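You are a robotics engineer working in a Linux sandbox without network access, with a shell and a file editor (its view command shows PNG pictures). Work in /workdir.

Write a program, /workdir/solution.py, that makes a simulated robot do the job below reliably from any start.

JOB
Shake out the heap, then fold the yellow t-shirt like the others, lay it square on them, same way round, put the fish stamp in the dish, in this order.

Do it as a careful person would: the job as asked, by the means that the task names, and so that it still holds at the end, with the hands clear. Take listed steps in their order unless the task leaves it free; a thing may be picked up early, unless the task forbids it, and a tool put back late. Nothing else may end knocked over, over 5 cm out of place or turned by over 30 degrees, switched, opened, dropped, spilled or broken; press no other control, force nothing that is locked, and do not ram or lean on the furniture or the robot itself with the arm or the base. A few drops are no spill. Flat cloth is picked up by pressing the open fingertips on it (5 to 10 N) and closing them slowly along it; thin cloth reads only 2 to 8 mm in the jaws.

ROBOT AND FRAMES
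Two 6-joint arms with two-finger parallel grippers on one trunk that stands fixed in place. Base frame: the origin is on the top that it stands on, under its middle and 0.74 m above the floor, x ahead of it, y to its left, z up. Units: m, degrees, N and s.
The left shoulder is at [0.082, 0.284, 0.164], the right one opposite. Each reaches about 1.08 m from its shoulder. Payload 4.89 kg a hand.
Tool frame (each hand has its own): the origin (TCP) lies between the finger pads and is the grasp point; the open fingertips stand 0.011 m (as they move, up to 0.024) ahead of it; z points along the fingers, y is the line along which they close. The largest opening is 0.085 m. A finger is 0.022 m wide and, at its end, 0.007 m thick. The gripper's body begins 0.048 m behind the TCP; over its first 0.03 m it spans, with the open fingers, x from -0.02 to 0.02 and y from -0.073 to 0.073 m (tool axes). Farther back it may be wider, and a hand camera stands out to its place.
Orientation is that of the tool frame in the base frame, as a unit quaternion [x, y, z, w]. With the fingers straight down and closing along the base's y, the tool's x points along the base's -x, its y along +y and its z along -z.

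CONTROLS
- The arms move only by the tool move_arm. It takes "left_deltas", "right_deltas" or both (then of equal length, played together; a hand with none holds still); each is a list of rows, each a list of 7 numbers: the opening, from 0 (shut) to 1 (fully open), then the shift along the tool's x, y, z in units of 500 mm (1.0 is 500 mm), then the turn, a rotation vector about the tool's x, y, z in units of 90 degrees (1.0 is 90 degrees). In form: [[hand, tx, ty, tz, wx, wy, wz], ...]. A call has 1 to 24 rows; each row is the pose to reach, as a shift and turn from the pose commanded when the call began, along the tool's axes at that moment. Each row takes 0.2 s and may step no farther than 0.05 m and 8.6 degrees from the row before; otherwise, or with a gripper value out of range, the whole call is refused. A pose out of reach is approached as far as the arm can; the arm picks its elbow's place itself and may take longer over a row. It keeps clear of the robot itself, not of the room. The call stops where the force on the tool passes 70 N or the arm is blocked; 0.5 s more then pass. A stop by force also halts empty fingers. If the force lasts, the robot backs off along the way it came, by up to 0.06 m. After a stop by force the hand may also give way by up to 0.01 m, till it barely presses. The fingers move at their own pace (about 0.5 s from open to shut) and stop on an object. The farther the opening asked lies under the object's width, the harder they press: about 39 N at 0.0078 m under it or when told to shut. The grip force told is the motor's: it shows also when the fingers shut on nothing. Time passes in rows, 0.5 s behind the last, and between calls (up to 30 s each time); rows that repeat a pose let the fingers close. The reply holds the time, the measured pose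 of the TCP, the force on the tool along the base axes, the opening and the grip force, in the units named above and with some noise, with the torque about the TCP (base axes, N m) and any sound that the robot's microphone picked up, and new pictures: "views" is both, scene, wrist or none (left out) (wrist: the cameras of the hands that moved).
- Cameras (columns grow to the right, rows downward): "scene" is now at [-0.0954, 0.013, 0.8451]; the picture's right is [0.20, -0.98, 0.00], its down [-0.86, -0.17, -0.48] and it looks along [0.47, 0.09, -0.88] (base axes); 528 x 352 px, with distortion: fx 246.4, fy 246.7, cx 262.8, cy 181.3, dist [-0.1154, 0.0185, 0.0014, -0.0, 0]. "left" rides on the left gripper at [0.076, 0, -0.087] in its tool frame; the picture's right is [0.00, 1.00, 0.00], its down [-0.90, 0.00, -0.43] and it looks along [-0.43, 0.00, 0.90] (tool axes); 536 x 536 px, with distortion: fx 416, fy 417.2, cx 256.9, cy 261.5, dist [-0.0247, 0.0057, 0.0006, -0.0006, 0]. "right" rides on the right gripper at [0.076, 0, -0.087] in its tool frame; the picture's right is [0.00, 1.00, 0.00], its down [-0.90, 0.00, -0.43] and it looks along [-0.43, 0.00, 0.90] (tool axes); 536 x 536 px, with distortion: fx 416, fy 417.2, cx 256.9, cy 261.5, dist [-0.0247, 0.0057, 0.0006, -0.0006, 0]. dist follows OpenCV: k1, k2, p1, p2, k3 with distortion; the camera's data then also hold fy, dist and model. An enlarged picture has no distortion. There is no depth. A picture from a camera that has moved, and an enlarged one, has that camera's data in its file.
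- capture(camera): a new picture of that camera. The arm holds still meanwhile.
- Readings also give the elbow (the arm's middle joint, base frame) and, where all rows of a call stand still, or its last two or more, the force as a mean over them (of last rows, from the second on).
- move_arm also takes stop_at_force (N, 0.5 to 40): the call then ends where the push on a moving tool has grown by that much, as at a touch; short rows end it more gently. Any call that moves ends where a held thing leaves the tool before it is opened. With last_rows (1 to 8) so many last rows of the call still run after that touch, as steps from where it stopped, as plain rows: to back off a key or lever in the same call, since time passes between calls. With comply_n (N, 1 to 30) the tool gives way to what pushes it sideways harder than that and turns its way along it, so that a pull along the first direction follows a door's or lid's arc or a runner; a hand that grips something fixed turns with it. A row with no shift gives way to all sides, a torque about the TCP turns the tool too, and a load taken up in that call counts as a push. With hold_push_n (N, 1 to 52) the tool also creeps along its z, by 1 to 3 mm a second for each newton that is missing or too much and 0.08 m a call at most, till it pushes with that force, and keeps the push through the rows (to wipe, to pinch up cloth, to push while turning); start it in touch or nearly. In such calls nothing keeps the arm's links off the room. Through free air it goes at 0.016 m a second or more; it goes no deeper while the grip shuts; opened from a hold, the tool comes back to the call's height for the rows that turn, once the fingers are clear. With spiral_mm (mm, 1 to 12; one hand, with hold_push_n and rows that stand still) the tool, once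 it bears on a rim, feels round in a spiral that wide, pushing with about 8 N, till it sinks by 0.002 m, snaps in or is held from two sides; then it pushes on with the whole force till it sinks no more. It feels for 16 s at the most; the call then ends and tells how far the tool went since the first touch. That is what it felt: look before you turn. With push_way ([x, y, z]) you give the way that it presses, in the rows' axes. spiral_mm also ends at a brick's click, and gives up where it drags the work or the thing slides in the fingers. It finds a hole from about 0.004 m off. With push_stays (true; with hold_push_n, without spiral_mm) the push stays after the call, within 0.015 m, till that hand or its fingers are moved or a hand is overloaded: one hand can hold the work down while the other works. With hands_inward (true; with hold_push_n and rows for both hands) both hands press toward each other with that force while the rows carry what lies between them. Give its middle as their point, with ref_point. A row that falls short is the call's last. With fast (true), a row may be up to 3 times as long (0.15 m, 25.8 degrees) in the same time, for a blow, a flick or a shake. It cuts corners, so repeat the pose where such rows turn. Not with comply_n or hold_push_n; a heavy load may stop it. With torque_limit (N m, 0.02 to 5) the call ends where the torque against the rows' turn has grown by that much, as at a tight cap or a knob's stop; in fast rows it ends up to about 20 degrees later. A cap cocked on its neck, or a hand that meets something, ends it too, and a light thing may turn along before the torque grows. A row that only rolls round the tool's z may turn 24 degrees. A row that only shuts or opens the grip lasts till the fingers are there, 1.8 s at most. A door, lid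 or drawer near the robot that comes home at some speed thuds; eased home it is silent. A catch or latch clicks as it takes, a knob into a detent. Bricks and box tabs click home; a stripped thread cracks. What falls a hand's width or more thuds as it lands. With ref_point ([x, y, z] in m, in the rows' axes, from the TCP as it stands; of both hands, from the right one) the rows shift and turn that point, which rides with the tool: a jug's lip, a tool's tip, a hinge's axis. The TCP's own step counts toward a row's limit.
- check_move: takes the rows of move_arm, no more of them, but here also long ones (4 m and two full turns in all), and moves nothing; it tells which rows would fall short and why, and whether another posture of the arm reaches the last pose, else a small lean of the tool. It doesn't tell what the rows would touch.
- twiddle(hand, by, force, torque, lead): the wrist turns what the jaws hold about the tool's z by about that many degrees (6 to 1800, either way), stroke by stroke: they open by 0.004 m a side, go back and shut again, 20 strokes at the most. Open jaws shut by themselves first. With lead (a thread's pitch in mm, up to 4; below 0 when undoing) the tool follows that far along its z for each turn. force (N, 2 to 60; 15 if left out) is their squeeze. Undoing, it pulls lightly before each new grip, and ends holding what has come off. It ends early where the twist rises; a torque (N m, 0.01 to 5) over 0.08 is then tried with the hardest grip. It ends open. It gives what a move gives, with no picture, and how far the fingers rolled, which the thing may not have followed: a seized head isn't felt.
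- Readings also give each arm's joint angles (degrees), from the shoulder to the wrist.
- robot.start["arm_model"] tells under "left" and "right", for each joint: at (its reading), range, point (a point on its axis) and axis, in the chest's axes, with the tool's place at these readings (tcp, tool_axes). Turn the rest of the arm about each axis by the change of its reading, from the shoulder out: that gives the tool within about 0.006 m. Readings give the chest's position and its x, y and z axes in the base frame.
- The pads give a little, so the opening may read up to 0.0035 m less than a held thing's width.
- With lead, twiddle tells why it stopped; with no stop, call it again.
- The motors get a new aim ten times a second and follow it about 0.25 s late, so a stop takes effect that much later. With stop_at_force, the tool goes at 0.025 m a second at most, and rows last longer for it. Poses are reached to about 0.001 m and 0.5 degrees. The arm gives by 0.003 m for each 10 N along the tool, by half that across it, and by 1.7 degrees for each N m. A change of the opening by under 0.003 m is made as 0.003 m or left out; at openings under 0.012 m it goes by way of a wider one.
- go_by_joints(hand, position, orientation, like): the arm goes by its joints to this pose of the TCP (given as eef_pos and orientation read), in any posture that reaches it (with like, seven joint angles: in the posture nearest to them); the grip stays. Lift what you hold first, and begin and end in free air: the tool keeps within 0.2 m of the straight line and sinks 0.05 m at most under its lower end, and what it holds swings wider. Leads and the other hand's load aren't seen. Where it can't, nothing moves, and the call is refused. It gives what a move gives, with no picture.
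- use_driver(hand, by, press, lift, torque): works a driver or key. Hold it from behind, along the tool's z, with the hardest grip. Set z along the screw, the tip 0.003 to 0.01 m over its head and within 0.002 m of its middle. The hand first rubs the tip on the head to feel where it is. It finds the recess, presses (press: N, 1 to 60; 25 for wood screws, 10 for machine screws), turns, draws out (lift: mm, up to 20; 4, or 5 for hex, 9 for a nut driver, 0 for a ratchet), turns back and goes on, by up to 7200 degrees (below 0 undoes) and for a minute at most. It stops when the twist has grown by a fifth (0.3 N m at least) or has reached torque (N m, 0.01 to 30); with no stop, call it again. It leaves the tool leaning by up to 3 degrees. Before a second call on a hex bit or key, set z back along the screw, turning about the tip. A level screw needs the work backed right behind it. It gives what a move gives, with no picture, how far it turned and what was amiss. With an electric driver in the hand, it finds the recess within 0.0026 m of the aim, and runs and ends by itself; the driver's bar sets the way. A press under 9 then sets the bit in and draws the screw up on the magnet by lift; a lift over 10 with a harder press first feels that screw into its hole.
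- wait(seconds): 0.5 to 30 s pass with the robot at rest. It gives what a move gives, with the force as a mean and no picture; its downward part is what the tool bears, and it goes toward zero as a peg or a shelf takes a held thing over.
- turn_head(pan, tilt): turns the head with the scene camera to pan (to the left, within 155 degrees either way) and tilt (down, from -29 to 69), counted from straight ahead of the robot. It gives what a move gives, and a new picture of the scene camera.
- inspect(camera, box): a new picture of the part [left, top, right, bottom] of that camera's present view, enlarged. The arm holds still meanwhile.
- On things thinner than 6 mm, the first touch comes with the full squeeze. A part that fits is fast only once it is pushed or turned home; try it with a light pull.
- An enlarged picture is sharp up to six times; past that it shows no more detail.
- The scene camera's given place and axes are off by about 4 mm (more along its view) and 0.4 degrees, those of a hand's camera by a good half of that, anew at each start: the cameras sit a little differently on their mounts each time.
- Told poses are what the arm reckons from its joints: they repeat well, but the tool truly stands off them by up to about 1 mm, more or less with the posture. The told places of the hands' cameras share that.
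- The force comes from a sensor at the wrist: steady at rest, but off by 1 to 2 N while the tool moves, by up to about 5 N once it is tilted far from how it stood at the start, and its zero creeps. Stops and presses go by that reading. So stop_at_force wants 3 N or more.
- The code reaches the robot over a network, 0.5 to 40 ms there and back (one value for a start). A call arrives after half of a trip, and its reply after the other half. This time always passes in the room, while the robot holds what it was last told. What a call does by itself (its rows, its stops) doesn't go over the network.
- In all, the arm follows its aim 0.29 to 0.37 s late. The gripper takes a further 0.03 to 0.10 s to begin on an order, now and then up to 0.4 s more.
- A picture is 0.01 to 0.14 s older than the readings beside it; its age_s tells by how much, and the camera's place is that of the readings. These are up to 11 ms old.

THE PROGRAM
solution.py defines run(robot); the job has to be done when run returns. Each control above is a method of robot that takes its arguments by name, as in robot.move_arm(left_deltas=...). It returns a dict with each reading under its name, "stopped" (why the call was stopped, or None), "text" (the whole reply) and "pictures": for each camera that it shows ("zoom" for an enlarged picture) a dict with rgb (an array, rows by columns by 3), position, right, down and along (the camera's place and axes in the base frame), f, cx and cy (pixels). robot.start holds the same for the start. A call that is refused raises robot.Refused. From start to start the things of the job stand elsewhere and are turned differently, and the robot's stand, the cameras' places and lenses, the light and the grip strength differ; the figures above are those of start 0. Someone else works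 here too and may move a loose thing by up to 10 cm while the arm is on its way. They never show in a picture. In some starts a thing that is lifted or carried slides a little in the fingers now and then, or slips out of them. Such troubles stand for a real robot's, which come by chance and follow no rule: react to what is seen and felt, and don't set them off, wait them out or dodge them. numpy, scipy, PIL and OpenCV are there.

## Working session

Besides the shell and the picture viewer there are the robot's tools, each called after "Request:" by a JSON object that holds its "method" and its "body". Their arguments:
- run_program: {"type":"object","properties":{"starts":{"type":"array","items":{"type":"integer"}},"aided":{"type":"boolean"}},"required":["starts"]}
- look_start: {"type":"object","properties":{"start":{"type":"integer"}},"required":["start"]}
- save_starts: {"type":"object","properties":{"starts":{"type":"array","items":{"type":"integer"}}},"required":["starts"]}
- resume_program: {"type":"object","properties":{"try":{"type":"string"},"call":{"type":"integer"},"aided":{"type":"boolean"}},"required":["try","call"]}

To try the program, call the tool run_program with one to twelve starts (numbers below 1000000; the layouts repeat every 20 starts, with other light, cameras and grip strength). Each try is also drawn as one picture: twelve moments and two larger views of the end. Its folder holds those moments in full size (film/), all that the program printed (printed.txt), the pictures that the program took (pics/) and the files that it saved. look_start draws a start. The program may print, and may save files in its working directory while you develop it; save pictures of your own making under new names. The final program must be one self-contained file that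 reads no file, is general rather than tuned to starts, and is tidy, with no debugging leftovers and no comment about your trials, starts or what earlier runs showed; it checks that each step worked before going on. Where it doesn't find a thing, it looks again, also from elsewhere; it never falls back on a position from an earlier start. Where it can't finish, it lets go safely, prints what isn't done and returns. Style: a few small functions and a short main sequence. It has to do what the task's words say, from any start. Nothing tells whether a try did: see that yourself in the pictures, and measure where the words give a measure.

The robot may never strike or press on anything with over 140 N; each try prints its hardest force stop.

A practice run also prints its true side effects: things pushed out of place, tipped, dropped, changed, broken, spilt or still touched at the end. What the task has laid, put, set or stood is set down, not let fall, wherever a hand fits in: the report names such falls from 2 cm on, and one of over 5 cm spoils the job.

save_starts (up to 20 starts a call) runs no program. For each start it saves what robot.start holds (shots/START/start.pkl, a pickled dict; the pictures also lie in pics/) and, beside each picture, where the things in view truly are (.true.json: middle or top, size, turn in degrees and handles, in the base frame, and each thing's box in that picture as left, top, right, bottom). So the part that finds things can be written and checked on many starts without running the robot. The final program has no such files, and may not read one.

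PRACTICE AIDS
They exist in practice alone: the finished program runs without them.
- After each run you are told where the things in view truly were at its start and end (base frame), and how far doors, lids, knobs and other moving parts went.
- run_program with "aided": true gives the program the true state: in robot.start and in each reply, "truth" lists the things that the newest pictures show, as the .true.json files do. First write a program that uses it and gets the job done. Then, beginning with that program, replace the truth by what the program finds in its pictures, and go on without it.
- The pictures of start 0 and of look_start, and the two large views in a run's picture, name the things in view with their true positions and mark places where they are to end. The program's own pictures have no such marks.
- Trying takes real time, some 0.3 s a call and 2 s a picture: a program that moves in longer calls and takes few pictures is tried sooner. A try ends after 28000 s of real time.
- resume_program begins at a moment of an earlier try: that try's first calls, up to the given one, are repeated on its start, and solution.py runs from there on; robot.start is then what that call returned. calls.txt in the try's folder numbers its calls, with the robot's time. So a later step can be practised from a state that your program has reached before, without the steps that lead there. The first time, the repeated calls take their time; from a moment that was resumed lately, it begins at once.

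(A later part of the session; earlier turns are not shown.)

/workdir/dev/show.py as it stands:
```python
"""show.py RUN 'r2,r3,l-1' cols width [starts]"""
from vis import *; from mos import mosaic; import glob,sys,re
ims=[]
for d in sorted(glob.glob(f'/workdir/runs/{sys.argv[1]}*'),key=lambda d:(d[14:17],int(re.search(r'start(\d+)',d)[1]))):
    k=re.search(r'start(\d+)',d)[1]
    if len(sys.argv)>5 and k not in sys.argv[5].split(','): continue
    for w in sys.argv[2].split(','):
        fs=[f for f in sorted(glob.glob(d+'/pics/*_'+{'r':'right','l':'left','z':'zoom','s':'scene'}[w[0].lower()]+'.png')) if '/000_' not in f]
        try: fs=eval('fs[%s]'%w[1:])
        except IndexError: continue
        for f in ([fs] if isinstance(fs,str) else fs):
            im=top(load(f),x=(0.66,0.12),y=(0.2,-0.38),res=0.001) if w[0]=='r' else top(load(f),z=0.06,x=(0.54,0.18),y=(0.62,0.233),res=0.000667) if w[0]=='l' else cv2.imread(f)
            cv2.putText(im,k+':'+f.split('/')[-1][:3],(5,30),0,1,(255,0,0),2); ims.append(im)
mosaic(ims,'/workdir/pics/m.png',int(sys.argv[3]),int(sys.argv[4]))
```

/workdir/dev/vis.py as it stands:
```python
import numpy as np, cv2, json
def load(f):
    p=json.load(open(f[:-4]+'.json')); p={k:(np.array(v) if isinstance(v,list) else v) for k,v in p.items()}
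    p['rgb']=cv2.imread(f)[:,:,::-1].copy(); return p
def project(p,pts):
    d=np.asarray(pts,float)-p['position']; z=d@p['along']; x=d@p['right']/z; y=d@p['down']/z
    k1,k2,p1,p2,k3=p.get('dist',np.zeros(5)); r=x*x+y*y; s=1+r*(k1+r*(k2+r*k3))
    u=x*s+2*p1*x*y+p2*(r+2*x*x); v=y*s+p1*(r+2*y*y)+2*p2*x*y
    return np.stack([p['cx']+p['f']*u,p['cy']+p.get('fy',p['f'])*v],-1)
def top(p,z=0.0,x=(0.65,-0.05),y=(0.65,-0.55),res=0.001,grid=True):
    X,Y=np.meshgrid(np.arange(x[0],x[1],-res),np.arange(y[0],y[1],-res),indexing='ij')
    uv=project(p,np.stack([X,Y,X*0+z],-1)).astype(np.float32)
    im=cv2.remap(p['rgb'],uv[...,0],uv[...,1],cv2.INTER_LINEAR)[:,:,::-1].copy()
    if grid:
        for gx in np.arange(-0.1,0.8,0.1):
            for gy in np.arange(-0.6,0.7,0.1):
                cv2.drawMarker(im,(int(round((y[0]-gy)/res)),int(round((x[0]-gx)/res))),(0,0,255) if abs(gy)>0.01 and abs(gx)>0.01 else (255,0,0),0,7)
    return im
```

View /workdir/pics/m.png

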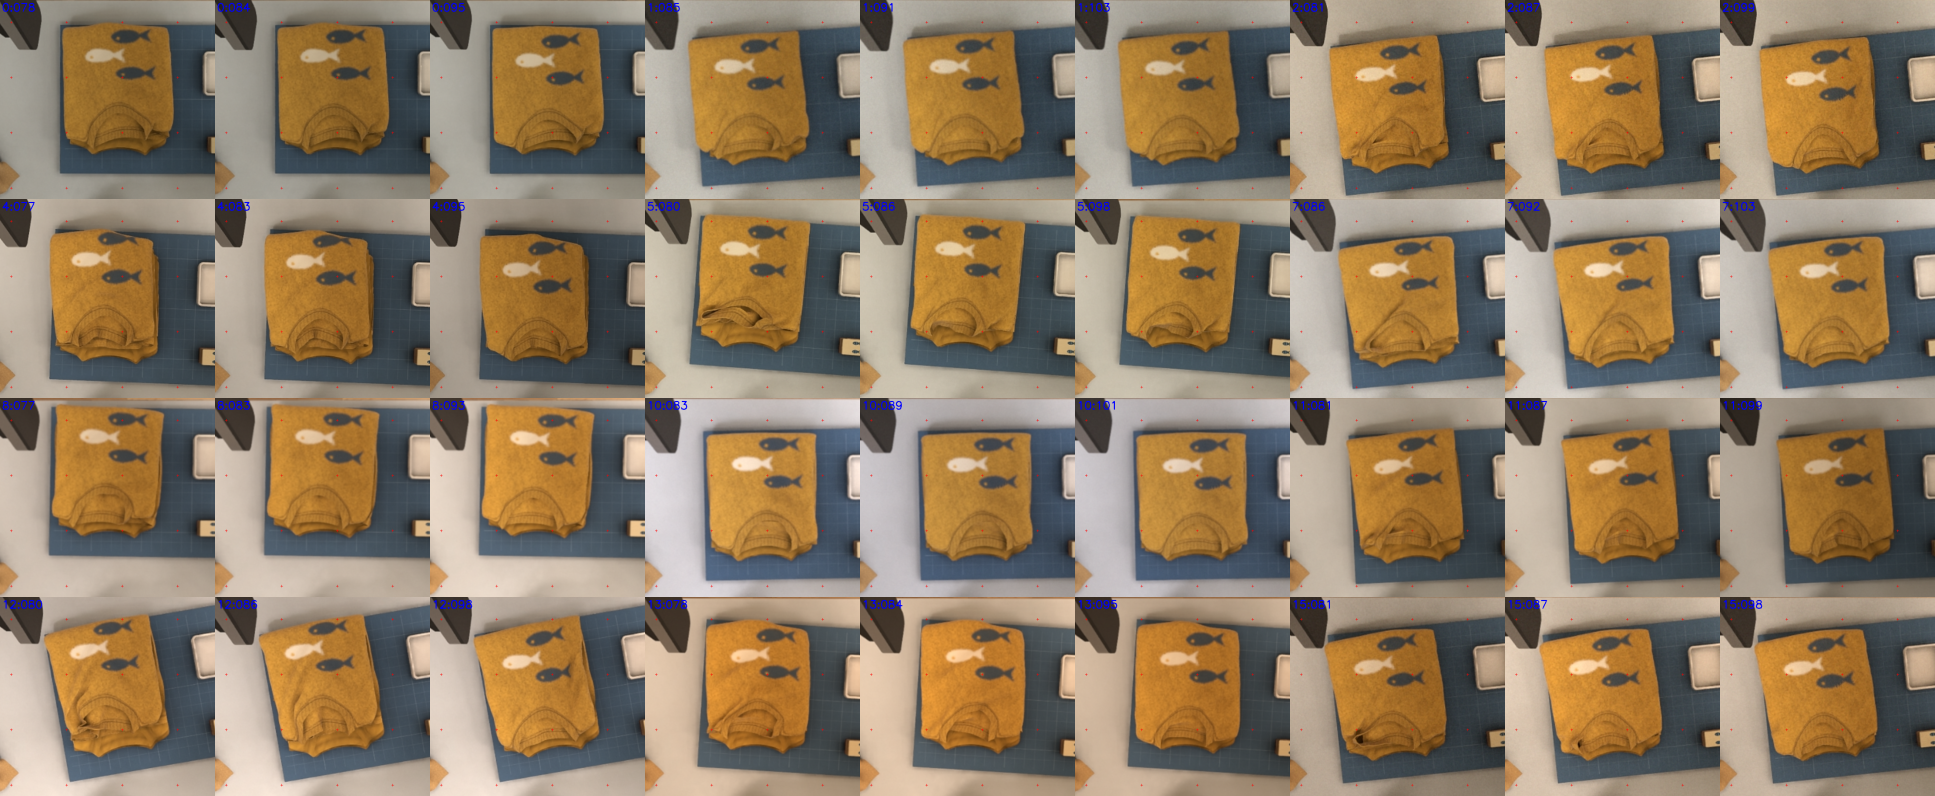

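```bash
cd /workdir; python3 dev/show.py 028 'l-1' 6 320; grep smooth/stroke runs/028_start12/log.txt | cut -c1-100
```

```text
60 smooth/stroke  t162.8 r1355 |[0.2767, 0.3994, 0.1351] F[-1.5, 0.6, -2.6] g63.7/0 |[0.4264, -0.099
61 smooth/stroke  t165.2 r1368 |[0.2887, 0.3553, 0.1363] F[-1.6, 0.5, -2.2] g63.7/0 |[0.4265, -0.099
62 smooth/stroke  t167.7 r1386 |[0.2734, 0.4454, 0.1352] F[-1.6, -0.1, -1.6] g63.7/0 |[0.4265, -0.09
65 smooth/stroke  t173.7 r1430 |[0.3224, 0.4091, 0.137] F[-1.2, 0.4, -0.8] g64.1/0 |[0.4265, -0.0995
68 smooth/stroke  t179.7 r1465 |[0.322, 0.409, 0.1375] F[-1.8, 0.4, -1.6] g64.1/0 |[0.4265, -0.0995,
69 smooth/stroke  t181.8 r1479 |[0.3669, 0.4178, 0.1379] F[-0.9, 0.2, -1.9] g64.1/0 |[0.4265, -0.099
70 smooth/stroke  t183.6 r1491 |[0.4008, 0.4238, 0.1379] F[-1.0, 0.3, -2.2] g64.1/0 |[0.4265, -0.099
71 smooth/stroke  t185.4 r1503 |[0.4352, 0.4309, 0.1374] F[-1.6, 0.7, -1.7] g64.1/0 |[0.4265, -0.099
72 smooth/stroke  t187.3 r1511 |[0.4666, 0.4373, 0.1376] F[-1.6, 0.7, -2.0] g64.1/0 |[0.4265, -0.099
```

View /workdir/pics/m.png

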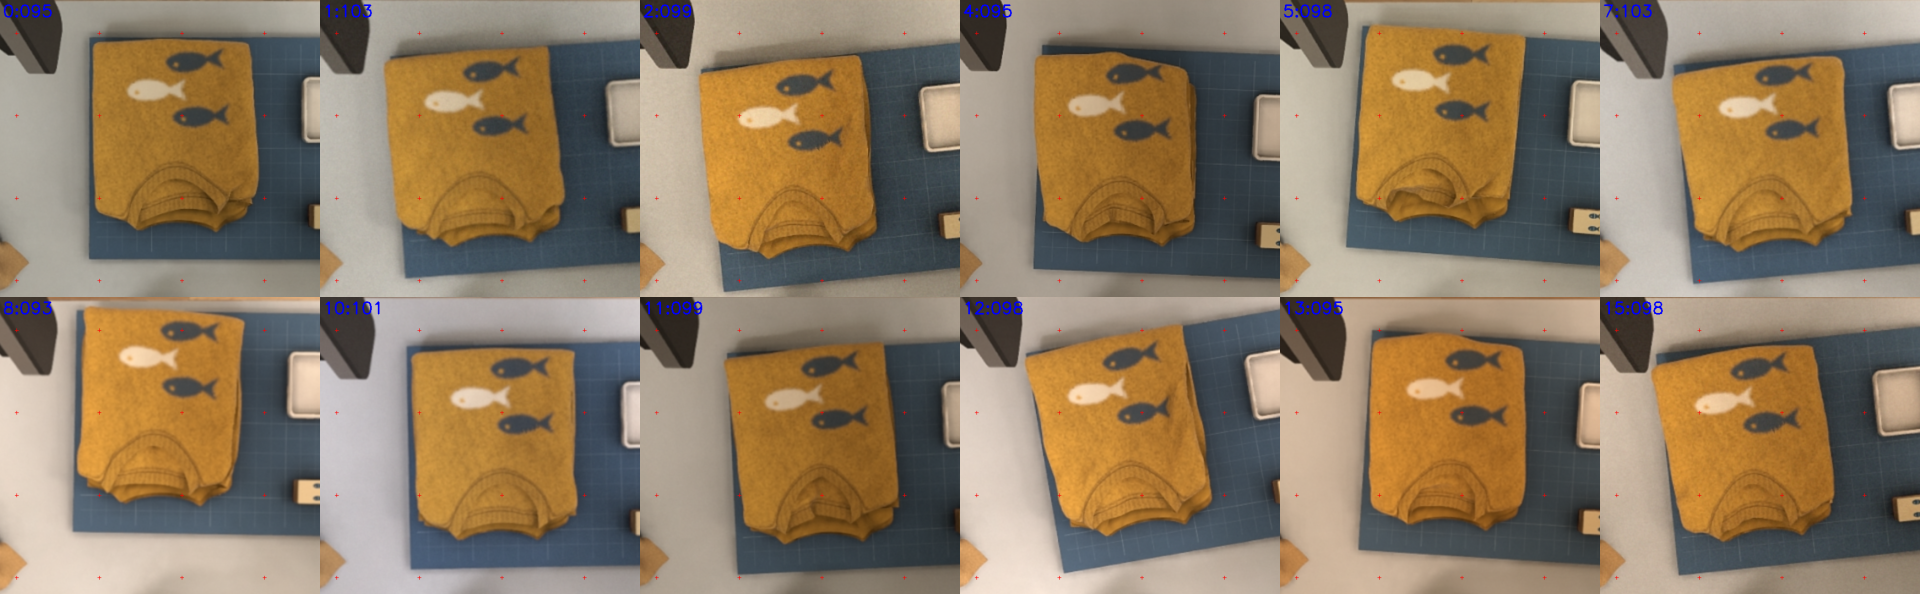

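```bash
cd /workdir; wc dev/sol.py; cat dev/sol.py | head -420
```

```text
  590  3505 27333 dev/sol.py
"""Shake out the yellow t-shirt, fold it onto its pile and put the fish stamp in the dish."""
from collections import namedtuple
from contextlib import suppress
from itertools import cycle

import cv2
import numpy as np
from scipy import ndimage
from scipy.spatial.transform import Rotation as Rot

HANDS = ("left", "right")
FINGER = 0.024      # shut fingertips ahead of the TCP
WRIST = 0.266       # wrist behind the fingertips
LAYER = 0.0008      # one layer of cloth in the jaws
CELL = 0.002        # cell size of the maps
GRID = np.stack(np.meshgrid(np.arange(0.05, 0.72, CELL), np.arange(-0.5, 0.66, CELL), indexing="ij"), -1)

Pile = namedtuple("Pile", "end frame fish")


class Failed(Exception):
    """A step did not work."""


def require(done, otherwise):
    if not done:
        raise Failed(otherwise)


# Geometry

def unit(v):
    return np.asarray(v, float) / np.linalg.norm(v)


def heading(v):
    return np.degrees(np.arctan2(v[1], v[0]))


def axes(v):
    """Rows: the direction of v and the direction to its left."""
    x, y = unit(v)
    return np.array([[x, y], [-y, x]])


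def span(points, along):
    """Right and left edge of a shape, cut across at the given first coordinate."""
    cut = points[abs(points[:, 0] - along) < 0.004, 1]
    return np.array([cut.min(), cut.max()]) if len(cut) else np.zeros(2)


def attitude(turn=0, trail=0, lean=0, spin=0):
    """Fingers down, spun about themselves, tipped to the left by lean and ahead by trail, then turned."""
    return Rot.from_euler("ZYX", [turn, -trail, lean], degrees=True) * Rot.from_euler("ZY", [spin, 180], degrees=True)


def pair(middle, z, width, turn=0, trail=0, leans=(0, 0), grip=None):
    """Both hands side by side, leaning toward each other, their jaws closing across the line between them."""
    half = Rot.from_euler("z", turn, degrees=True).apply([0, width / 2, 0])
    return {hand: ([*middle, z] + side * half, attitude(turn, ahead, -side * lean, -90 * side), grip)
            for hand, side, ahead, lean in zip(HANDS, (1, -1), np.broadcast_to(trail, 2), leans)}


def pair_at(left, right, z=0, **options):
    return pair((left + right) / 2, z, np.linalg.norm(left - right), heading(left - right) - 90, **options)


# Motion

class Arms:
    """Moves the hands through waypoints {hand: (fingertip, rotation, opening)}; None keeps a value."""

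    def __init__(self, robot):
        self.robot, self.state = robot, robot.start
        self.base = {h: np.array(robot.start["arm_model"][h]["point"][0]) for h in HANDS}
        self.pose = {h: (*self.measured(h), 1.0) for h in HANDS}

    def measured(self, hand):
        rot = Rot.from_quat(self.state[hand + "_orientation"])
        return self.state[hand + "_eef_pos"] + rot.apply([0, 0, FINGER]), rot

    def gap(self, hand):
        return self.state[hand + "_finger_gap"]

    def holds(self, hand, layers=1):
        return layers * LAYER <= self.gap(hand) < 0.016

    def apart(self):
        return np.linalg.norm(np.subtract(self.pose["left"][0], self.pose["right"][0]))

    def picture(self, hand):
        return self.robot.capture(camera=hand)["pictures"][hand]

    def track(self, hand, start, goal, count):
        """TCP poses along a leg. Near its own base the wrist leans out, to keep the elbow off the wall."""
        t = np.linspace(0, 1, count + 1)[:, None]
        tips = (1 - t) * start[0] + t * goal[0]
        middle = -40 if hand == "left" else 40
        ends = (Rot.concatenate([start[1], goal[1]]) * attitude(middle).inv()).as_euler("XYZ")
        rots = Rot.from_euler("XYZ", (1 - t) * ends[0] + t * ends[1]) * attitude(middle)
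        wrists = tips - rots.apply([0, 0, WRIST]) - self.base[hand]
        radius = np.hypot(wrists[:, :1], wrists[:, 1:2])
        lack = np.maximum(np.interp(wrists[:, 2:], [0.27, 0.41, 0.5], [0.285, 0.365, 0.39]) - radius, 0)
        rots = Rot.from_rotvec(np.cross([0, 0, 1], wrists) / radius * lack / WRIST) * rots
        return tips - rots.apply([0, 0, FINGER]), rots, (1 - t) * start[2] + t * goal[2]

    def go(self, *ways, step=0.045, **options):
        hands = [h for h in HANDS if any(h in way for way in ways)]
        legs = {h: [] for h in hands}
        for way in ways:
            goal = {h: [new if new is not None else old for new, old in zip(way.get(h, [None] * 3), self.pose[h])]
                    for h in hands}
            count = 1
            for h in hands:
                places, rots, _ = self.track(h, self.pose[h], goal[h], 30)
                pace = np.maximum(np.linalg.norm(np.diff(places, axis=0), axis=1) / step,
                                  np.degrees((rots[:-1].inv() * rots[1:]).magnitude()) / 8)
                count = max(count, int(np.ceil(30 * pace.max())))
            for h in hands:
                first = 1 if legs[h] else 0
                legs[h].append([part[first:] for part in self.track(h, self.pose[h], goal[h], count)])
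                self.pose[h] = goal[h]
        self.play({h: [join(parts) for join, parts in zip((np.vstack, Rot.concatenate, np.vstack), zip(*legs[h]))]
                   for h in hands}, options)

    def play(self, tracks, options):
        """Send the tracks as rows; fail where an arm is stopped or falls short."""
        length = len(next(iter(tracks.values()))[0]) - 1
        for first in range(0, length, 24):
            last = min(first + 24, length)
            rows = {}
            for hand, (places, rots, grips) in tracks.items():
                back, part = rots[first].inv(), slice(first + 1, last + 1)
                rows[hand + "_deltas"] = np.hstack([grips[part].clip(0, 1), back.apply(places[part] - places[first]) / 0.5,
                                                    (back * rots[part]).as_rotvec(degrees=True) / 90]).tolist()
            self.state = self.robot.move_arm(**rows, **options)
            short = any(np.linalg.norm(tracks[h][0][last] - self.state[h + "_eef_pos"]) > 0.012 for h in tracks)
            if short or self.state["stopped"]:
                self.pose.update({h: (*self.measured(h), tracks[h][2][first, 0]) for h in tracks})
                require("stop_at_force" in options, self.state["stopped"] or "a pose was out of reach")
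                return

    def shifted(self, shift=(0, 0, 0)):
        return {h: (tip + np.array(shift), None, None) for h, (tip, _, _) in self.pose.items()}


def check_hold(arms, layers=1):
    require(all(arms.holds(h, layers) for h in HANDS), "a hand does not hold the shirt")


def pinch(arms, spots, opening=0.45, clear=0.06, layers=1, sweep=0):
    """Press the open fingertips on the cloth and close them slowly along it.

    A hand that gets too little tries again, and one that soft cloth has stopped early squeezes again.
    With sweep 1 the front fingers stand still while the rear ones gather the edge; with -1 the other way round."""
    def way(z, grip, hands):
        ahead = dict(zip(HANDS, sweep * 0.0425 * np.clip(grip - 0.18, 0, opening - 0.18) * np.array([1, -1])))
        return {h: (tip + rot.apply([0, ahead[h], 0]) * [1, 1, 0] + [0, 0, z + 0.009 * abs(rot.apply([1, 0, 0])[2])], rot, grip)
                for h, (tip, rot, _) in spots.items() if h in hands}
    empty = HANDS
    for wide in np.minimum(opening + np.array([0, 0.12, 0.24]), 1):
        arms.go(way(clear, wide, empty), way(0.02, wide, empty))
        with suppress(Failed):
            arms.go(way(0.008, wide, empty),
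                    *[way(-0.001 - 0.012 * grip ** 2.5, grip, empty) for grip in (wide, wide, *np.linspace(wide, 0.18, 5), 0)])
        weak = [h for h in empty if arms.holds(h) and arms.state[h + "_grasp_force"] < 10]
        if weak:
            arms.go(way(0.001, 0.04, weak))
            arms.go(way(0.003, 0, weak))
        empty = [h for h in empty if not arms.holds(h, layers)]
        if not empty:
            return
        arms.go(way(0.003, 0.3, empty))
    raise Failed("the cloth does not come into the fingers")


def let_go(arms, brush=(0, 0), k=1):
    """Open the hands and rise; the fingertips swing out by brush, to lay the pinched edge down."""
    def way(part, rise):
        shift = np.array([*brush, 0]) * part
        swing = Rot.from_rotvec(np.cross(shift, [0, 0, 1.25 / WRIST]))
        return {h: (tip + shift + [0, 0, rise], swing * rot, 0.35) for h, (tip, rot, _) in arms.pose.items()}
    arms.go(way(0.15, 0.004), way(0.25, 0.012 * k), way(0.5, 0.02 * k), way(0.75, 0.024 * k), way(1, 0.028 * k), *[way(1, 0.04)] * (k < 1), way(0.4, 0.075))


# Vision

def pixels(picture, points):
    ray = points - picture["position"]
    x, y = (ray @ picture[axis] / (ray @ picture["along"]) for axis in ("right", "down"))
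    k1, k2 = picture["dist"][:2]
    r = x * x + y * y
    bend = 1 + k1 * r + k2 * r * r
    return np.float32(picture["cx"] + picture["f"] * x * bend), np.float32(picture["cy"] + picture["fy"] * y * bend)


def warmth(rgb):
    """How yellow each pixel is: the table reads 0, the board -0.2, wood 0.25 and the shirts over 0.55."""
    smooth = cv2.GaussianBlur(np.float32(rgb), (0, 0), 0.8) + 4
    value = np.log(smooth[..., 1] / smooth[..., 2])
    grey = value[(value > 0.02) & (value < 0.22)]
    return value - (np.median(grey) if len(grey) else 0.1)


def patches(mask):
    """The patches of a map, holes filled, as arrays of points, the largest first."""
    labels = ndimage.label(ndimage.binary_opening(mask))[0]
    large = np.flatnonzero(np.bincount(labels[labels > 0]) > 100)
    return sorted((GRID[ndimage.binary_fill_holes(labels == k)] for k in large), key=len, reverse=True)


def warmth_map(picture, z):
    """The picture's warmth, drawn on the level plane at height z."""
    return cv2.remap(warmth(picture["rgb"]), *pixels(picture, np.insert(GRID, 2, z, axis=2)), cv2.INTER_LINEAR)


def survey(arms, hand, z=0.0):
    """Raise both hands clear and map the warmth at height z: by the right camera the table, by the left the board."""
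    way = {"left": ([0.36, 0.38, 0.40], attitude(trail=-18), 1), "right": ([0.42, -0.1, 0.47], attitude(trail=-17), 1)}
    if any(np.linalg.norm(arms.pose[h][0] - np.array(way[h][0])) > 0.001 for h in HANDS):
        arms.go(way, way)
    return warmth_map(arms.picture(hand), z)


def find_cloth(arms, hand, z=0.0):
    """Points of the largest yellow thing in view, and the middles of the fishes printed on it."""
    yellow = survey(arms, hand, z) > 0.42
    found = patches(yellow)
    require(found and len(found[0]) * CELL ** 2 > 0.01, "no yellow cloth is in view")
    inside = np.zeros_like(yellow)
    inside[tuple(np.rint((found[0] - GRID[0, 0]) / CELL).astype(int).T)] = True
    return found[0], [fish.mean(0) for fish in patches(inside & ~yellow)]


def hull(points, tolerance=0.002):
    return np.float64(cv2.approxPolyDP(cv2.convexHull(np.float32(points)), tolerance, True)[:, 0])


def farthest_tips(cloth):
    tips = hull(cloth)
    apart = np.linalg.norm(tips[:, None] - tips, axis=2)
    return tips[list(np.unravel_index(apart.argmax(), apart.shape))]


def neighbouring_tips(cloth):
    """The ends of the side that is most nearly as long as a hem or a side seam."""
    tips = hull(cloth, 0.02)
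    return min(zip(tips, np.roll(tips, 1, axis=0)), key=lambda ends: abs(np.linalg.norm(ends[0] - ends[1]) - 0.32))


def find_hem(cloth):
    """Two points near the ends of the hem, a straight edge between two square corners, or None."""
    corners, best = hull(cloth, 0.012), (0.02, None)
    for a, b in zip(corners, np.roll(corners, 1, axis=0)):
        if np.linalg.norm(b - a) < 0.15:
            continue
        frame = axes([b[1] - a[1], a[0] - b[0]])
        local = (cloth - a) @ frame.T
        sides = np.array([span(local, depth) for depth in (0.025, 0.05, 0.08, 0.11)])
        across = np.linspace(sides[0, 0] + 0.015, sides[0, 1] - 0.015, 12)
        depth = np.array([span(local[:, ::-1], v)[0] for v in across])
        line = np.polyval(np.polyfit(across, depth, 1), across)
        widths = sides[:, 1] - sides[:, 0]
        flaw = max(np.ptp(depth - line), np.ptp(widths) / 2, np.ptp(sides.mean(1)) / 2)
        if 0.27 < widths[0] < 0.35 and flaw < best[0]:
            best = flaw, a + np.c_[line, across][[0, -1]] @ frame
    return best[1]


def print_faces_robot(arms, middle):
    """Whether the head camera sees the print on the shirt that hangs over the given place."""
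    scene = arms.robot.turn_head(pan=0, tilt=55)["pictures"]["scene"]
    u, v = pixels(scene, np.array([[middle[0], middle[1] + y, z] for y in (-0.22, 0.22) for z in (-0.05, 0.45)]))
    box = [int(u.min()), max(int(v.min()), 0), int(u.max()), int(v.max())]
    yellow = warmth(arms.robot.inspect(camera="scene", box=box)["pictures"]["zoom"]["rgb"]) > 0.42
    shirt = ndimage.binary_fill_holes(ndimage.binary_opening(yellow, iterations=2))
    return (shirt & ~yellow).sum() > 0.008 * shirt.sum()


# The shirt

def shake(arms):
    up, down = arms.shifted((0, 0, 0.07)), arms.shifted()
    arms.go(*[up, up, down, down] * 2, step=0.14, fast=True)
    check_hold(arms)


def left_first(points):
    return sorted(points, key=lambda point: -point @ [0.42, 0.9])


def spread(arms, tips, edge, border):
    """Take the cloth by two tips, stretch and shake it, and draw it in over the table's edge."""
    left, right = left_first(tips)
    inward, apart, y = 0.02 * unit(right - left), np.linalg.norm(right - left) - 0.04, border - 0.26
    pinch(arms, pair_at(left + inward, right - inward), clear=0.12)
    arms.go(arms.shifted((0, 0, 0.15)), pair((edge - 0.06, y), 0.36, apart - 0.01))
    for wider, step in ((max(0.42, apart), 0.045), (0.535, 0.0025)):
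        if not arms.state["stopped"]:
            arms.go(pair((edge - 0.06, y), 0.36, wider), step=step, stop_at_force=3)
    check_hold(arms)
    width = arms.apart() - 0.02
    arms.go(pair((edge - 0.02, y), 0.36, width))
    shake(arms)
    arms.go(pair((edge + 0.07, y), 0.31, width), pair((edge + 0.05, y), 0.125, width),
            pair((edge - 0.08, y), 0.037, width, trail=-20), pair((edge - 0.44 + width / 4, y), 0.02, width, trail=-30))
    let_go(arms)


def lay_flat(arms, hem, edge, border):
    """Hang the shirt from its hem, shake it and lay it print down along the table, the hem toward the board."""
    left, right = left_first(hem)
    pinch(arms, pair_at(left, right))
    width, x, end = np.linalg.norm(left - right) - 0.003, edge - 0.222, min(border - 0.05, 0.1)
    arms.go(pair((edge - 0.14, -0.08), 0.23, width), pair((edge - 0.15, -0.07), 0.45, width))
    shake(arms)
    way = -1 if print_faces_robot(arms, (edge - 0.15, -0.07)) else 1

    def along(behind, z, trail):
        return pair((x, end - behind), z, width, 90 * way, -way * trail * np.array([1, 0.7])[::way], (-trail / 4, 0)[::way])
    arms.go(pair((edge - 0.13, -0.08), 0.45, width, 45 * way, -25 * way), along(0.32, 0.45, 50), along(0.46, 0.435, 60),
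            along(0.40, 0.375, 60), along(0.22, 0.185, 45), along(0.065, 0.038, 25), along(0.03, 0.02, 14), along(0, 0.006, 8))
    check_hold(arms)
    let_go(arms)


def shirt_frame(cloth, half=None):
    """The middle of the collar end, axes from there to the other end, and the cloth in them.

    The middle line runs through the collar and at half from the near edge; without half, midway between both edges."""
    origin = np.mean([cloth[np.argmax(cloth @ [slant, -1])] for slant in (-0.25, 0.25)], axis=0)
    y = cloth[:, 1].max() - 0.05
    near, far = span(cloth[:, ::-1], y)
    if half is None:
        half, origin[0] = (far - near) / 2, span(cloth[:, ::-1], origin[1] + 0.045).mean()
    frame = axes([near + half, y] - origin)
    return origin, frame, (cloth - origin) @ frame.T


def check_shape(arms, length, width, z):
    """The shirt on the table, which has to lie print down at the given size."""
    cloth, fishes = find_cloth(arms, "right", z)
    local = shirt_frame(cloth)[2]
    end = local[:, 0].max()
    widths = [np.ptp(span(local, at)) for at in (end - 0.14, end - 0.03)] + [np.ptp(local[:, 1])] * (width < 0.2)
    print("NOTE", np.round([end, *widths], 3))
    require(not fishes and abs(end - length) < 0.02 and abs(np.array(widths) - width).max() < 0.028,
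            "the shirt does not lie straight")
    return cloth


def fold_over(arms, spots, goals, opening, sweep=0):
    """Pinch two spots and carry them over in an arc to their goals."""
    pinch(arms, spots, opening, sweep=sweep)

    def way(done, rise):
        return {h: (a + done * (b - a) + [0, 0, rise * np.linalg.norm(b - a) / 2], first * (first.inv() * last) ** done, None)
                for h, (a, first, _), (b, last, _) in zip(HANDS, spots.values(), goals.values())}
    arms.go(way(0.18, 0.55), way(0.5, 0.85), way(0.82, 0.55), way(1, 0), step=0.03)
    check_hold(arms)


def fold_side(arms, cloth, side, edge):
    """Fold hem corner and sleeve over: the far ones (side 1) or the near ones (side -1)."""
    origin, frame, _ = shirt_frame(cloth, 0.16)
    frame[1] *= -side
    local = (cloth[cloth[:, 0] < edge] - origin) @ frame.T
    outer = span(local, local[:, 0].max() - 0.04)[1]
    corner = [span(local[:, ::-1], outer - 0.015)[1] - 0.017, outer - 0.007]
    top = local[local[:, 0] < 0.18]
    sleeve = top[np.argmax(top @ [-0.3, 1])] + [0.004, -0.01]
    spots = np.array([corner, sleeve])
    goals = np.c_[spots[:, 0], [0.198, 0.208] - spots[:, 1]]
    leans = (5, 10 * side - 10)
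    fold_over(arms, pair_at(*(origin + spots @ frame), leans=leans),
              pair_at(*(origin + goals @ frame), 0.012, trail=side * 25, leans=leans), 0.35)
    let_go(arms)


def fold_in_half(arms, cloth):
    """Bring the hem up to just under the shoulders."""
    origin, frame, local = shirt_frame(cloth)
    across = span(local, local[:, 0].max() - 0.03) + [0.018, -0.018]
    spots = np.c_[[span(local[:, ::-1], v)[1] - 0.014 for v in across], across]
    goals = np.c_[[0.058, 0.058], across - across.mean() - 0.004]
    fold_over(arms, pair_at(*(origin + spots @ frame), trail=3, leans=(8, 18)),
              pair_at(*(origin + goals @ frame), 0.022, trail=(-5, -20), leans=(22, -8)), 0.38, sweep=-1)
    let_go(arms, -0.045 * frame[0])


def find_pile(arms):
    """Of the top shirt: the middle of its folded end, axes from its collar to there, and the fish next to the collar."""
    cloth, fishes = find_cloth(arms, "left", 0.04)
    require(fishes, "no print shows on the pile")
    box = cv2.boxPoints(cv2.minAreaRect(np.float32(cloth)))
    axis = max(box[1] - box[0], box[2] - box[1], key=np.linalg.norm)
    frame = axes(axis * np.sign((np.mean(fishes, axis=0) - box.mean(0)) @ axis))
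    local = cloth @ frame.T
    end = local[:, 0].max()
    return Pile([end, span(local, end - 0.1).mean()] @ frame, frame, min(fishes, key=frame[0].dot))


def on_pile(pile, near, z, trail, width):
    """Both hands over the pile, the given way from its folded end toward its collar."""
    return pair(pile.end - near * pile.frame[0], z, width, heading(pile.frame[0]), trail, (13, 12 + trail / 5))


def stack(arms, cloth, pile):
    """Lift the folded shirt by its shoulders and hem together and turn it over onto the pile, the folded end first."""
    origin, frame, local = shirt_frame(cloth)
    middle, width, bite = origin + [BITE, span(local, 0.05).mean()] @ frame, WIDTH, BITE
    hang = local[:, 0].max() - bite - 0.008
    pinch(arms, pair(middle, 0, width, heading(-frame[0]), -8, (20, -8)), bite / 0.085 + 0.04, layers=6, sweep=1)
    arms.go(arms.shifted((*frame[0] * 0.01, 0.05)), pair(origin + 0.2 * frame[0], 0.23, width, -80, -8, (20, 0)))
    print("NOTE lift", arms.gap("left"), arms.gap("right"))
    check_hold(arms, layers=5)
    arms.go(pair((0.45, 0.1), 0.3, width, -45, 0, (18, 12)), on_pile(pile, -0.025, hang + 0.09, 25, width))
    check_hold(arms)
    arms.go(on_pile(pile, -0.025, hang + 0.055, 25, width), on_pile(pile, hang / 2 - 0.012, hang / 2 + 0.065, 0, width),
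            on_pile(pile, 0.197 - bite, 0.07, -29, width), step=0.025)
```

```bash
cd /workdir; sed -n 421,1000p dev/sol.py
```

```text
    print("NOTE end", arms.gap("left"), arms.gap("right"))
    let_go(arms, -0.048 * pile.frame[0], RISE)


def stroke(arms, pile, *points):
    """Run the open left fingers along points given as: way from the pile's folded end, way to its left, height."""
    points = [(*points[0][:2], 0.115), *points, points[-1], (*points[-1][:2], 0.115)]
    arms.go(*[{"left": ([*(pile.end + [-near, side] @ pile.frame), z], attitude(heading(pile.frame[0]), -20), 0.75)}
              for near, side, z in points])


def smooth(arms, pile):
    """Stroke collar and shoulders out, draw the top half back until its print lies like the pile's, and pat it flat."""
    stroke(arms, pile, (0.135, 0, 0.085), (0.175, 0, 0.076), (0.215, 0, 0.072))
    for side in (-1, 1):
        stroke(arms, pile, (0.135, side * 0.03, 0.074), (0.175, side * 0.038, 0.069), (0.21, side * 0.045, 0.066))
    for _ in range(2):
        fishes = find_cloth(arms, "left", 0.07)[1]
        ahead, left = pile.frame @ (min(fishes, key=pile.frame[0].dot, default=pile.fish) - pile.fish)
        print("NOTE pull", np.int32(np.array([ahead, left]) * 1000))
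        if not 0.008 < ahead < 0.05:
            break
        stroke(arms, pile, *[(AT - ahead, left / 2, z) for z in (0.075, PRESS, PRESS)], *[(AT, 0, PRESS)] * 2)
    for near in (0.12, 0.085, 0.05, 0.018):
        stroke(arms, pile, (near, 0, 0.072), (near, 0, 0.066))


def check_pile(arms, pile):
    """The shirt has to lie print up within the pile's edges; if it does not, it is taken up again."""
    cloth, fishes = find_cloth(arms, "left", 0.064)
    local = (cloth - pile.end) @ pile.frame.T
    off = np.array([local.min(0), local.max(0)]) - [[-0.229, -0.095], [0, 0.095]]
    print("NOTE off", np.int32(off.ravel() * 1000))
    if abs(off).max() > 0.025 or not fishes:
        pinch(arms, on_pile(pile, 0.16, 0.053, -20, 0.15), 0.5)
        arms.go(arms.shifted((0.1, 0, 0.2)))
        raise Failed("the shirt does not lie square on the pile")


def find_room(arms):
    """The table's far edge (x) and the board's near border (y)."""
    board = patches(survey(arms, "left", 0.009) < -0.1)
    require(board, "the board is not in view")
    floor = (survey(arms, "right") > 0.14)[:, 100:300].mean(1) > 0.9
    return GRID[floor.argmax(), 0, 0], board[0][:, 1].min()


def shake_out(arms, edge, border, choices):
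    """Spread the cloth until its hem shows, then lay it flat."""
    cloth = find_cloth(arms, "right")[0]
    for _ in range(8):
        spread(arms, next(choices)(cloth[(cloth[:, 0] < edge) & (cloth[:, 1] < border - 0.01)]), edge, border)
        cloth = find_cloth(arms, "right")[0]
        hem = find_hem(cloth)
        if hem is not None and hem[:, 0].max() < edge - 0.005:
            return lay_flat(arms, hem, edge, border)
    raise Failed("the hem does not show")


def put_back(arms, edge, border):
    """Lay what the hands still carry on the free table, and let go."""
    height = arms.pose["left"][0][2]
    with suppress(Failed):
        if height > 0.05 and any(arms.holds(h) for h in HANDS):
            width, y = min(arms.apart(), 0.4), border - 0.26
            arms.go(arms.shifted((0, 0, max(0.25 - height, 0))), pair((edge - 0.12, y), 0.42, width),
                    pair((edge - 0.3, y), 0.02, width, trail=-30))
    with suppress(Failed):
        let_go(arms)


def fold_shirt(arms):
    edge, border = find_room(arms)
    choices = cycle([farthest_tips, neighbouring_tips])
    for _ in range(ROUNDS):
        try:
            shake_out(arms, edge, border, choices)
            fold_side(arms, check_shape(arms, 0.438, 0.32, 0), 1, edge)
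            fold_side(arms, check_shape(arms, 0.436, 0.252, 0.005), -1, edge)
            fold_in_half(arms, check_shape(arms, 0.436, 0.188, 0.005))
            cloth, pile = check_shape(arms, 0.23, 0.19, 0.015), find_pile(arms)
            stack(arms, cloth, pile)
            survey(arms, "left")
            smooth(arms, pile)
            return check_pile(arms, pile)
        except Failed as why:
            print(f"Starting the shirt again: {why}.")
            put_back(arms, edge, border)
    raise Failed("the shirt is not folded")


# The stamp

def find_box(mask, size):
    """Middle and heading of the patch that has the given length and width, or None."""
    best = (0.014, None)
    for patch in patches(mask):
        box = cv2.boxPoints(cv2.minAreaRect(np.float32(patch)))
        sides = sorted((box[1] - box[0], box[2] - box[1]), key=np.linalg.norm, reverse=True)
        flaw = abs(np.linalg.norm(sides, axis=1) - size).max()
        if flaw < best[0] and len(patch) * CELL ** 2 > 0.5 * np.prod(size):
            best = flaw, (box.mean(0), heading(sides[0]))
    return best[1]


def find_stamp(picture):
    warm = warmth_map(picture, 0.03)
    shirts = ndimage.binary_fill_holes(ndimage.binary_closing(warm > 0.5, iterations=10))
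    found = (find_box(ndimage.binary_closing(warm > level, iterations=2) & ~ndimage.binary_dilation(shirts, iterations=2), (0.05, 0.033))
             for level in (0.15, 0.1, 0.2, 0.05))
    return next(filter(None, found), None)


def find_dish(picture):
    return find_box(warmth_map(picture, 0.023) > -0.05, (0.084, 0.069))


def find_stamp_and_dish(arms):
    for x, y in ((0.37, 0.2), (0.32, 0.14), (0.44, 0.16), (0.37, 0.27)):
        way = {"left": ([x, y, 0.27], attitude(trail=-22), 1)}
        arms.go(way, way)
        picture = arms.picture("left")
        found = find_stamp(picture), find_dish(picture)
        if all(found):
            return found
    raise Failed("the stamp or the dish is not in view")


def move_stamp(arms, stamp, dish, by_ends):
    """Take the stamp by its sides or its ends, carry it low and set it down lengthwise in the dish."""
    width = 0.05 if by_ends else 0.03

    def over(box, z, gap=None):
        turn = (box[1] + 90 * by_ends + 115) % 180 - 115
        return {"left": (np.array([*box[0], z]), attitude(turn, -34), gap and gap / 0.085)}
    arms.go(*[over(stamp, 0.08, width + 0.02)] * 2)
    seen = find_stamp(arms.picture("left"))
    require(seen and np.linalg.norm(seen[0] - stamp[0]) < 0.015, "the stamp has been moved")
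    arms.go(over(seen, 0.08), over(seen, 0.052))
    arms.go(over(seen, 0.019), stop_at_force=5)
    require(not arms.state["stopped"], "the fingers met something beside the stamp")
    arms.go(over(seen, 0.019, 0))
    require(abs(arms.gap("left") - width) < 0.008, "the stamp is not in the hand")
    arms.go(over(seen, 0.048), over(seen, 0.048), over(dish, 0.048), step=0.03)
    arms.go(over(dish, 0.016), step=0.003, stop_at_force=3)
    arms.go({"left": (None, None, (width + 0.009) / 0.085)})
    arms.go(over(dish, 0.1))


def put_stamp(arms):
    for attempt in range(8):
        stamp, dish = find_stamp_and_dish(arms)
        if np.linalg.norm(stamp[0] - dish[0]) < 0.012:
            return
        try:
            move_stamp(arms, stamp, dish, by_ends=attempt % 4 > 1)
        except Failed as why:
            print(f"Trying the stamp again: {why}.")
            wider = min(arms.gap("left") / 0.085 + 0.12, 1)
            arms.go({"left": (None, None, wider)}, {"left": (arms.pose["left"][0] + [0, 0, 0.06], None, None)})
    raise Failed("the stamp does not stay in the dish")


BITE, WIDTH, RISE, AT, PRESS, ROUNDS = 0.053, 0.148, 0.5, 0.165, 0.057, 1


def run(robot):
    arms = Arms(robot)
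    fold_shirt(arms)
    put_stamp(arms)
```

```bash
cd /workdir; cat dev/mk.sh dev/dbg.py dev/var.py dev/ed.py dev/dr.sh; ls dev runs
```

```text
cd /workdir; cat dev/sol.py dev/dbg.py dev/var.py > solution.py

# ---- development only
import time, builtins, traceback
T0=time.time(); LOG=open("log.txt","w"); CUR={}
def log(*a): builtins.print(*a,file=LOG,flush=True)
KEYS=np.array([[0.5925, 0.368, 0.356], [0.5849, 0.3002, 0.3402], [0.539, 0.1542, 0.3299], [0.5659, 0.2053, 0.2687], [0.63, 0.4463, 0.2833], [0.5842, 0.4032, 0.3228], [0.5423, 0.1434, 0.3475], [0.6403, 0.1749, 0.2736], [0.6218, 0.3712, 0.2891], [0.529, 0.1879, 0.2899], [0.5383, 0.2965, 0.2851], [0.4969, 0.2593, 0.3627], [0.6328, 0.3057, 0.3308], [0.6107, 0.3185, 0.3215], [0.4802, 0.2905, 0.3116], [0.5863, 0.3525, 0.3269], [0.5221, 0.2037, 0.372], [0.5274, 0.1904, 0.3638], [0.6138, 0.2161, 0.3083], [0.6173, 0.3657, 0.3213]])
class Spy:
    def __init__(s,r):
        s.r=r; s.start=dict(r.start); s.Refused=r.Refused; s.n=0
        s.start.setdefault("arm_model",{h:{"point":[[0.06,y,0]]} for h,y in zip(HANDS,(0.42,-0.42))})
    def __getattr__(s,k):
        def f(**kw):
            o=getattr(s.r,k)(**kw); s.n+=1
            names=[x.name for x in traceback.extract_stack() if x.name in globals() and x.name not in("run","fold_shirt","main")]
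            t=[t for t in o.get("truth",[]) if t["name"]=="yellow t-shirt"]
            odd=[l for l in o["text"].split("\n") if l and not l.startswith(("left_","right_","chest","head","clock")) and "joints allow" not in l] if k=="move_arm" else []
            log(s.n,"/".join(names),k if k!="move_arm" else "",f"t{o.get('clock')} r{time.time()-T0:.0f}",
                *[f"|{o[h+'_eef_pos']} F{o[h+'_force']} g{o[h+'_finger_gap']*1e3:.1f}/{o[h+'_grasp_force']:.0f}" for h in HANDS if h+"_eef_pos" in o],
                *([f"TRUE {t[0]['own_corners']} {t[0]['neck']} {t[0]['lies_open']} {t[0]['top_z']}"] if t else []),*(["!!",o.get("stopped"),odd] if odd or o.get("stopped") else []))
            if k=="capture" and "check_pile" in names and t: log("BOX",[t[0]["corners"],[(x["centre"],x["yaw"]) for x in o["truth"] if x["name"].startswith("folded")]])
            return o
        return f
main=run
def run(robot):
    d=np.linalg.norm(KEYS-robot.start.get("left_eef_pos",[0,0,0]),axis=1); v=int(d.argmin()) if d.min()<0.004 else -1
    P=vary(v); globals().update(P); log("VAR",v,{k:x for k,x in P.items() if not callable(x)})
    try: main(Spy(robot))
    except Exception: log("!! EXC",traceback.format_exc()[-700:])
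def print(*a):
    log(*(a if a[0].startswith("NOTE") else ("NOTE !",*a)))
def vary(v):
    return {"PRESS":[0.057,0.062][v%2],"AT":[0.165,0.185][v//2%2],"put_stamp":lambda a:0}
import sys
class Ed:
    def __init__(s,f='/workdir/dev/sol.py'): s.f=f; s.s=open(f).read()
    def __call__(s,a,b):
        assert a in s.s,a
        s.s=s.s.replace(a,b); open(s.f,'w').write(s.s)
    def cut(s,a,b,new):
        i=s.s.index(a); j=s.s.index(b,i) if b else len(s.s); s.s=s.s[:i]+new+s.s[j:]; open(s.f,'w').write(s.s)
cd /workdir; for a in "8 0" "3 0" "3 1" "2 1"; do echo -n "== $a: "; python3 dev/d7.py $a | awk 'NF>4' | cut -d' ' -f1,2,5- | tr '\n' ';'; echo; done
dev:
b1.py
c1.py
c2.py
c3.py
c4.py
d6.py
d7.py
d8.py
d9.py
d9h.py
dbg.py
dr.sh
dry.py
e1.py
e2.py
e3.py
e4.py
e5.py
e6.py
e7.py
ed.py
f1.py
g1.py
g2.py
g3.py
g4.py
kin.py
lg.py
lib.py
mk.sh
mos.py
p1.py
show.py
sol.py
sol_014.py
sol_019.py
sol_023.py
sol_024.py
sol_025.py
sol_027.py
sol_tuck.py
st.py
st2.py
v1.py
var.py
vis.py
w1.py
w2.py
w3.py
w4.py

runs:
002_start0
003_start0
004_start0
004_start1
004_start2
004_start3
005_start0
005_start1
005_start10
005_start11
005_start2
005_start3
005_start4
005_start5
005_start6
005_start7
005_start8
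005_start9
006_start0
006_start1
006_start2
006_start3
006_start4
006_start5
006_start6
006_start7
006_start8
006_start9
007_start0
007_start1
007_start2
007_start3
007_start4
007_start6
007_start7
007_start9
008_start12
008_start13
008_start14
008_start15
008_start16
008_start17
008_start18
008_start19
008_start22
008_start23
008_start27
008_start28
009_start0
009_start1
009_start10
009_start11
009_start2
009_start3
009_start4
009_start5
009_start6
009_start7
009_start8
009_start9
010_start0
010_start1
010_start2
010_start3
010_start4
010_start5
010_start6
010_start7
011_start0
011_start1
011_start2
011_start3
011_start4
011_start5
011_start6
011_start7
012_start0
012_start1
012_start10
012_start11
012_start12
012_start14
012_start17
012_start18
012_start2
012_start3
012_start8
012_start9
013_start0
013_start14
013_start3
013_start8
014_start0
014_start1
014_start2
014_start3
014_start4
014_start5
014_start6
014_start7
015_start0
016_start0
017_start10
017_start11
017_start12
017_start13
017_start14
017_start15
017_start16
017_start17
017_start18
017_start19
017_start8
017_start9
018_start0
019_start10
019_start11
019_start12
019_start13
019_start14
019_start15
019_start16
019_start17
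019_start18
019_start19
019_start8
019_start9
020_start10
021_start10
022_start100
022_start101
022_start102
022_start103
022_start104
022_start105
022_start106
022_start107
022_start108
022_start109
022_start110
022_start111
023_start0
023_start1
023_start10
023_start11
023_start2
023_start3
023_start4
023_start5
023_start6
023_start7
023_start8
023_start9
024_start10
024_start11
024_start12
024_start13
024_start14
024_start15
024_start16
024_start17
024_start18
024_start19
024_start8
024_start9
025_start0
025_start1
025_start10
025_start11
025_start2
025_start3
025_start4
025_start5
025_start6
025_start7
025_start8
025_start9
026_start0
026_start1
026_start12
026_start13
026_start14
026_start15
026_start16
026_start17
026_start18
026_start19
026_start5
026_start6
027_start0
027_start1
027_start12
027_start14
027_start15
027_start17
027_start18
027_start3
027_start5
027_start6
027_start7
027_start9
028_start0
028_start1
028_start10
028_start11
028_start12
028_start13
028_start15
028_start2
028_start4
028_start5
028_start7
028_start8
```

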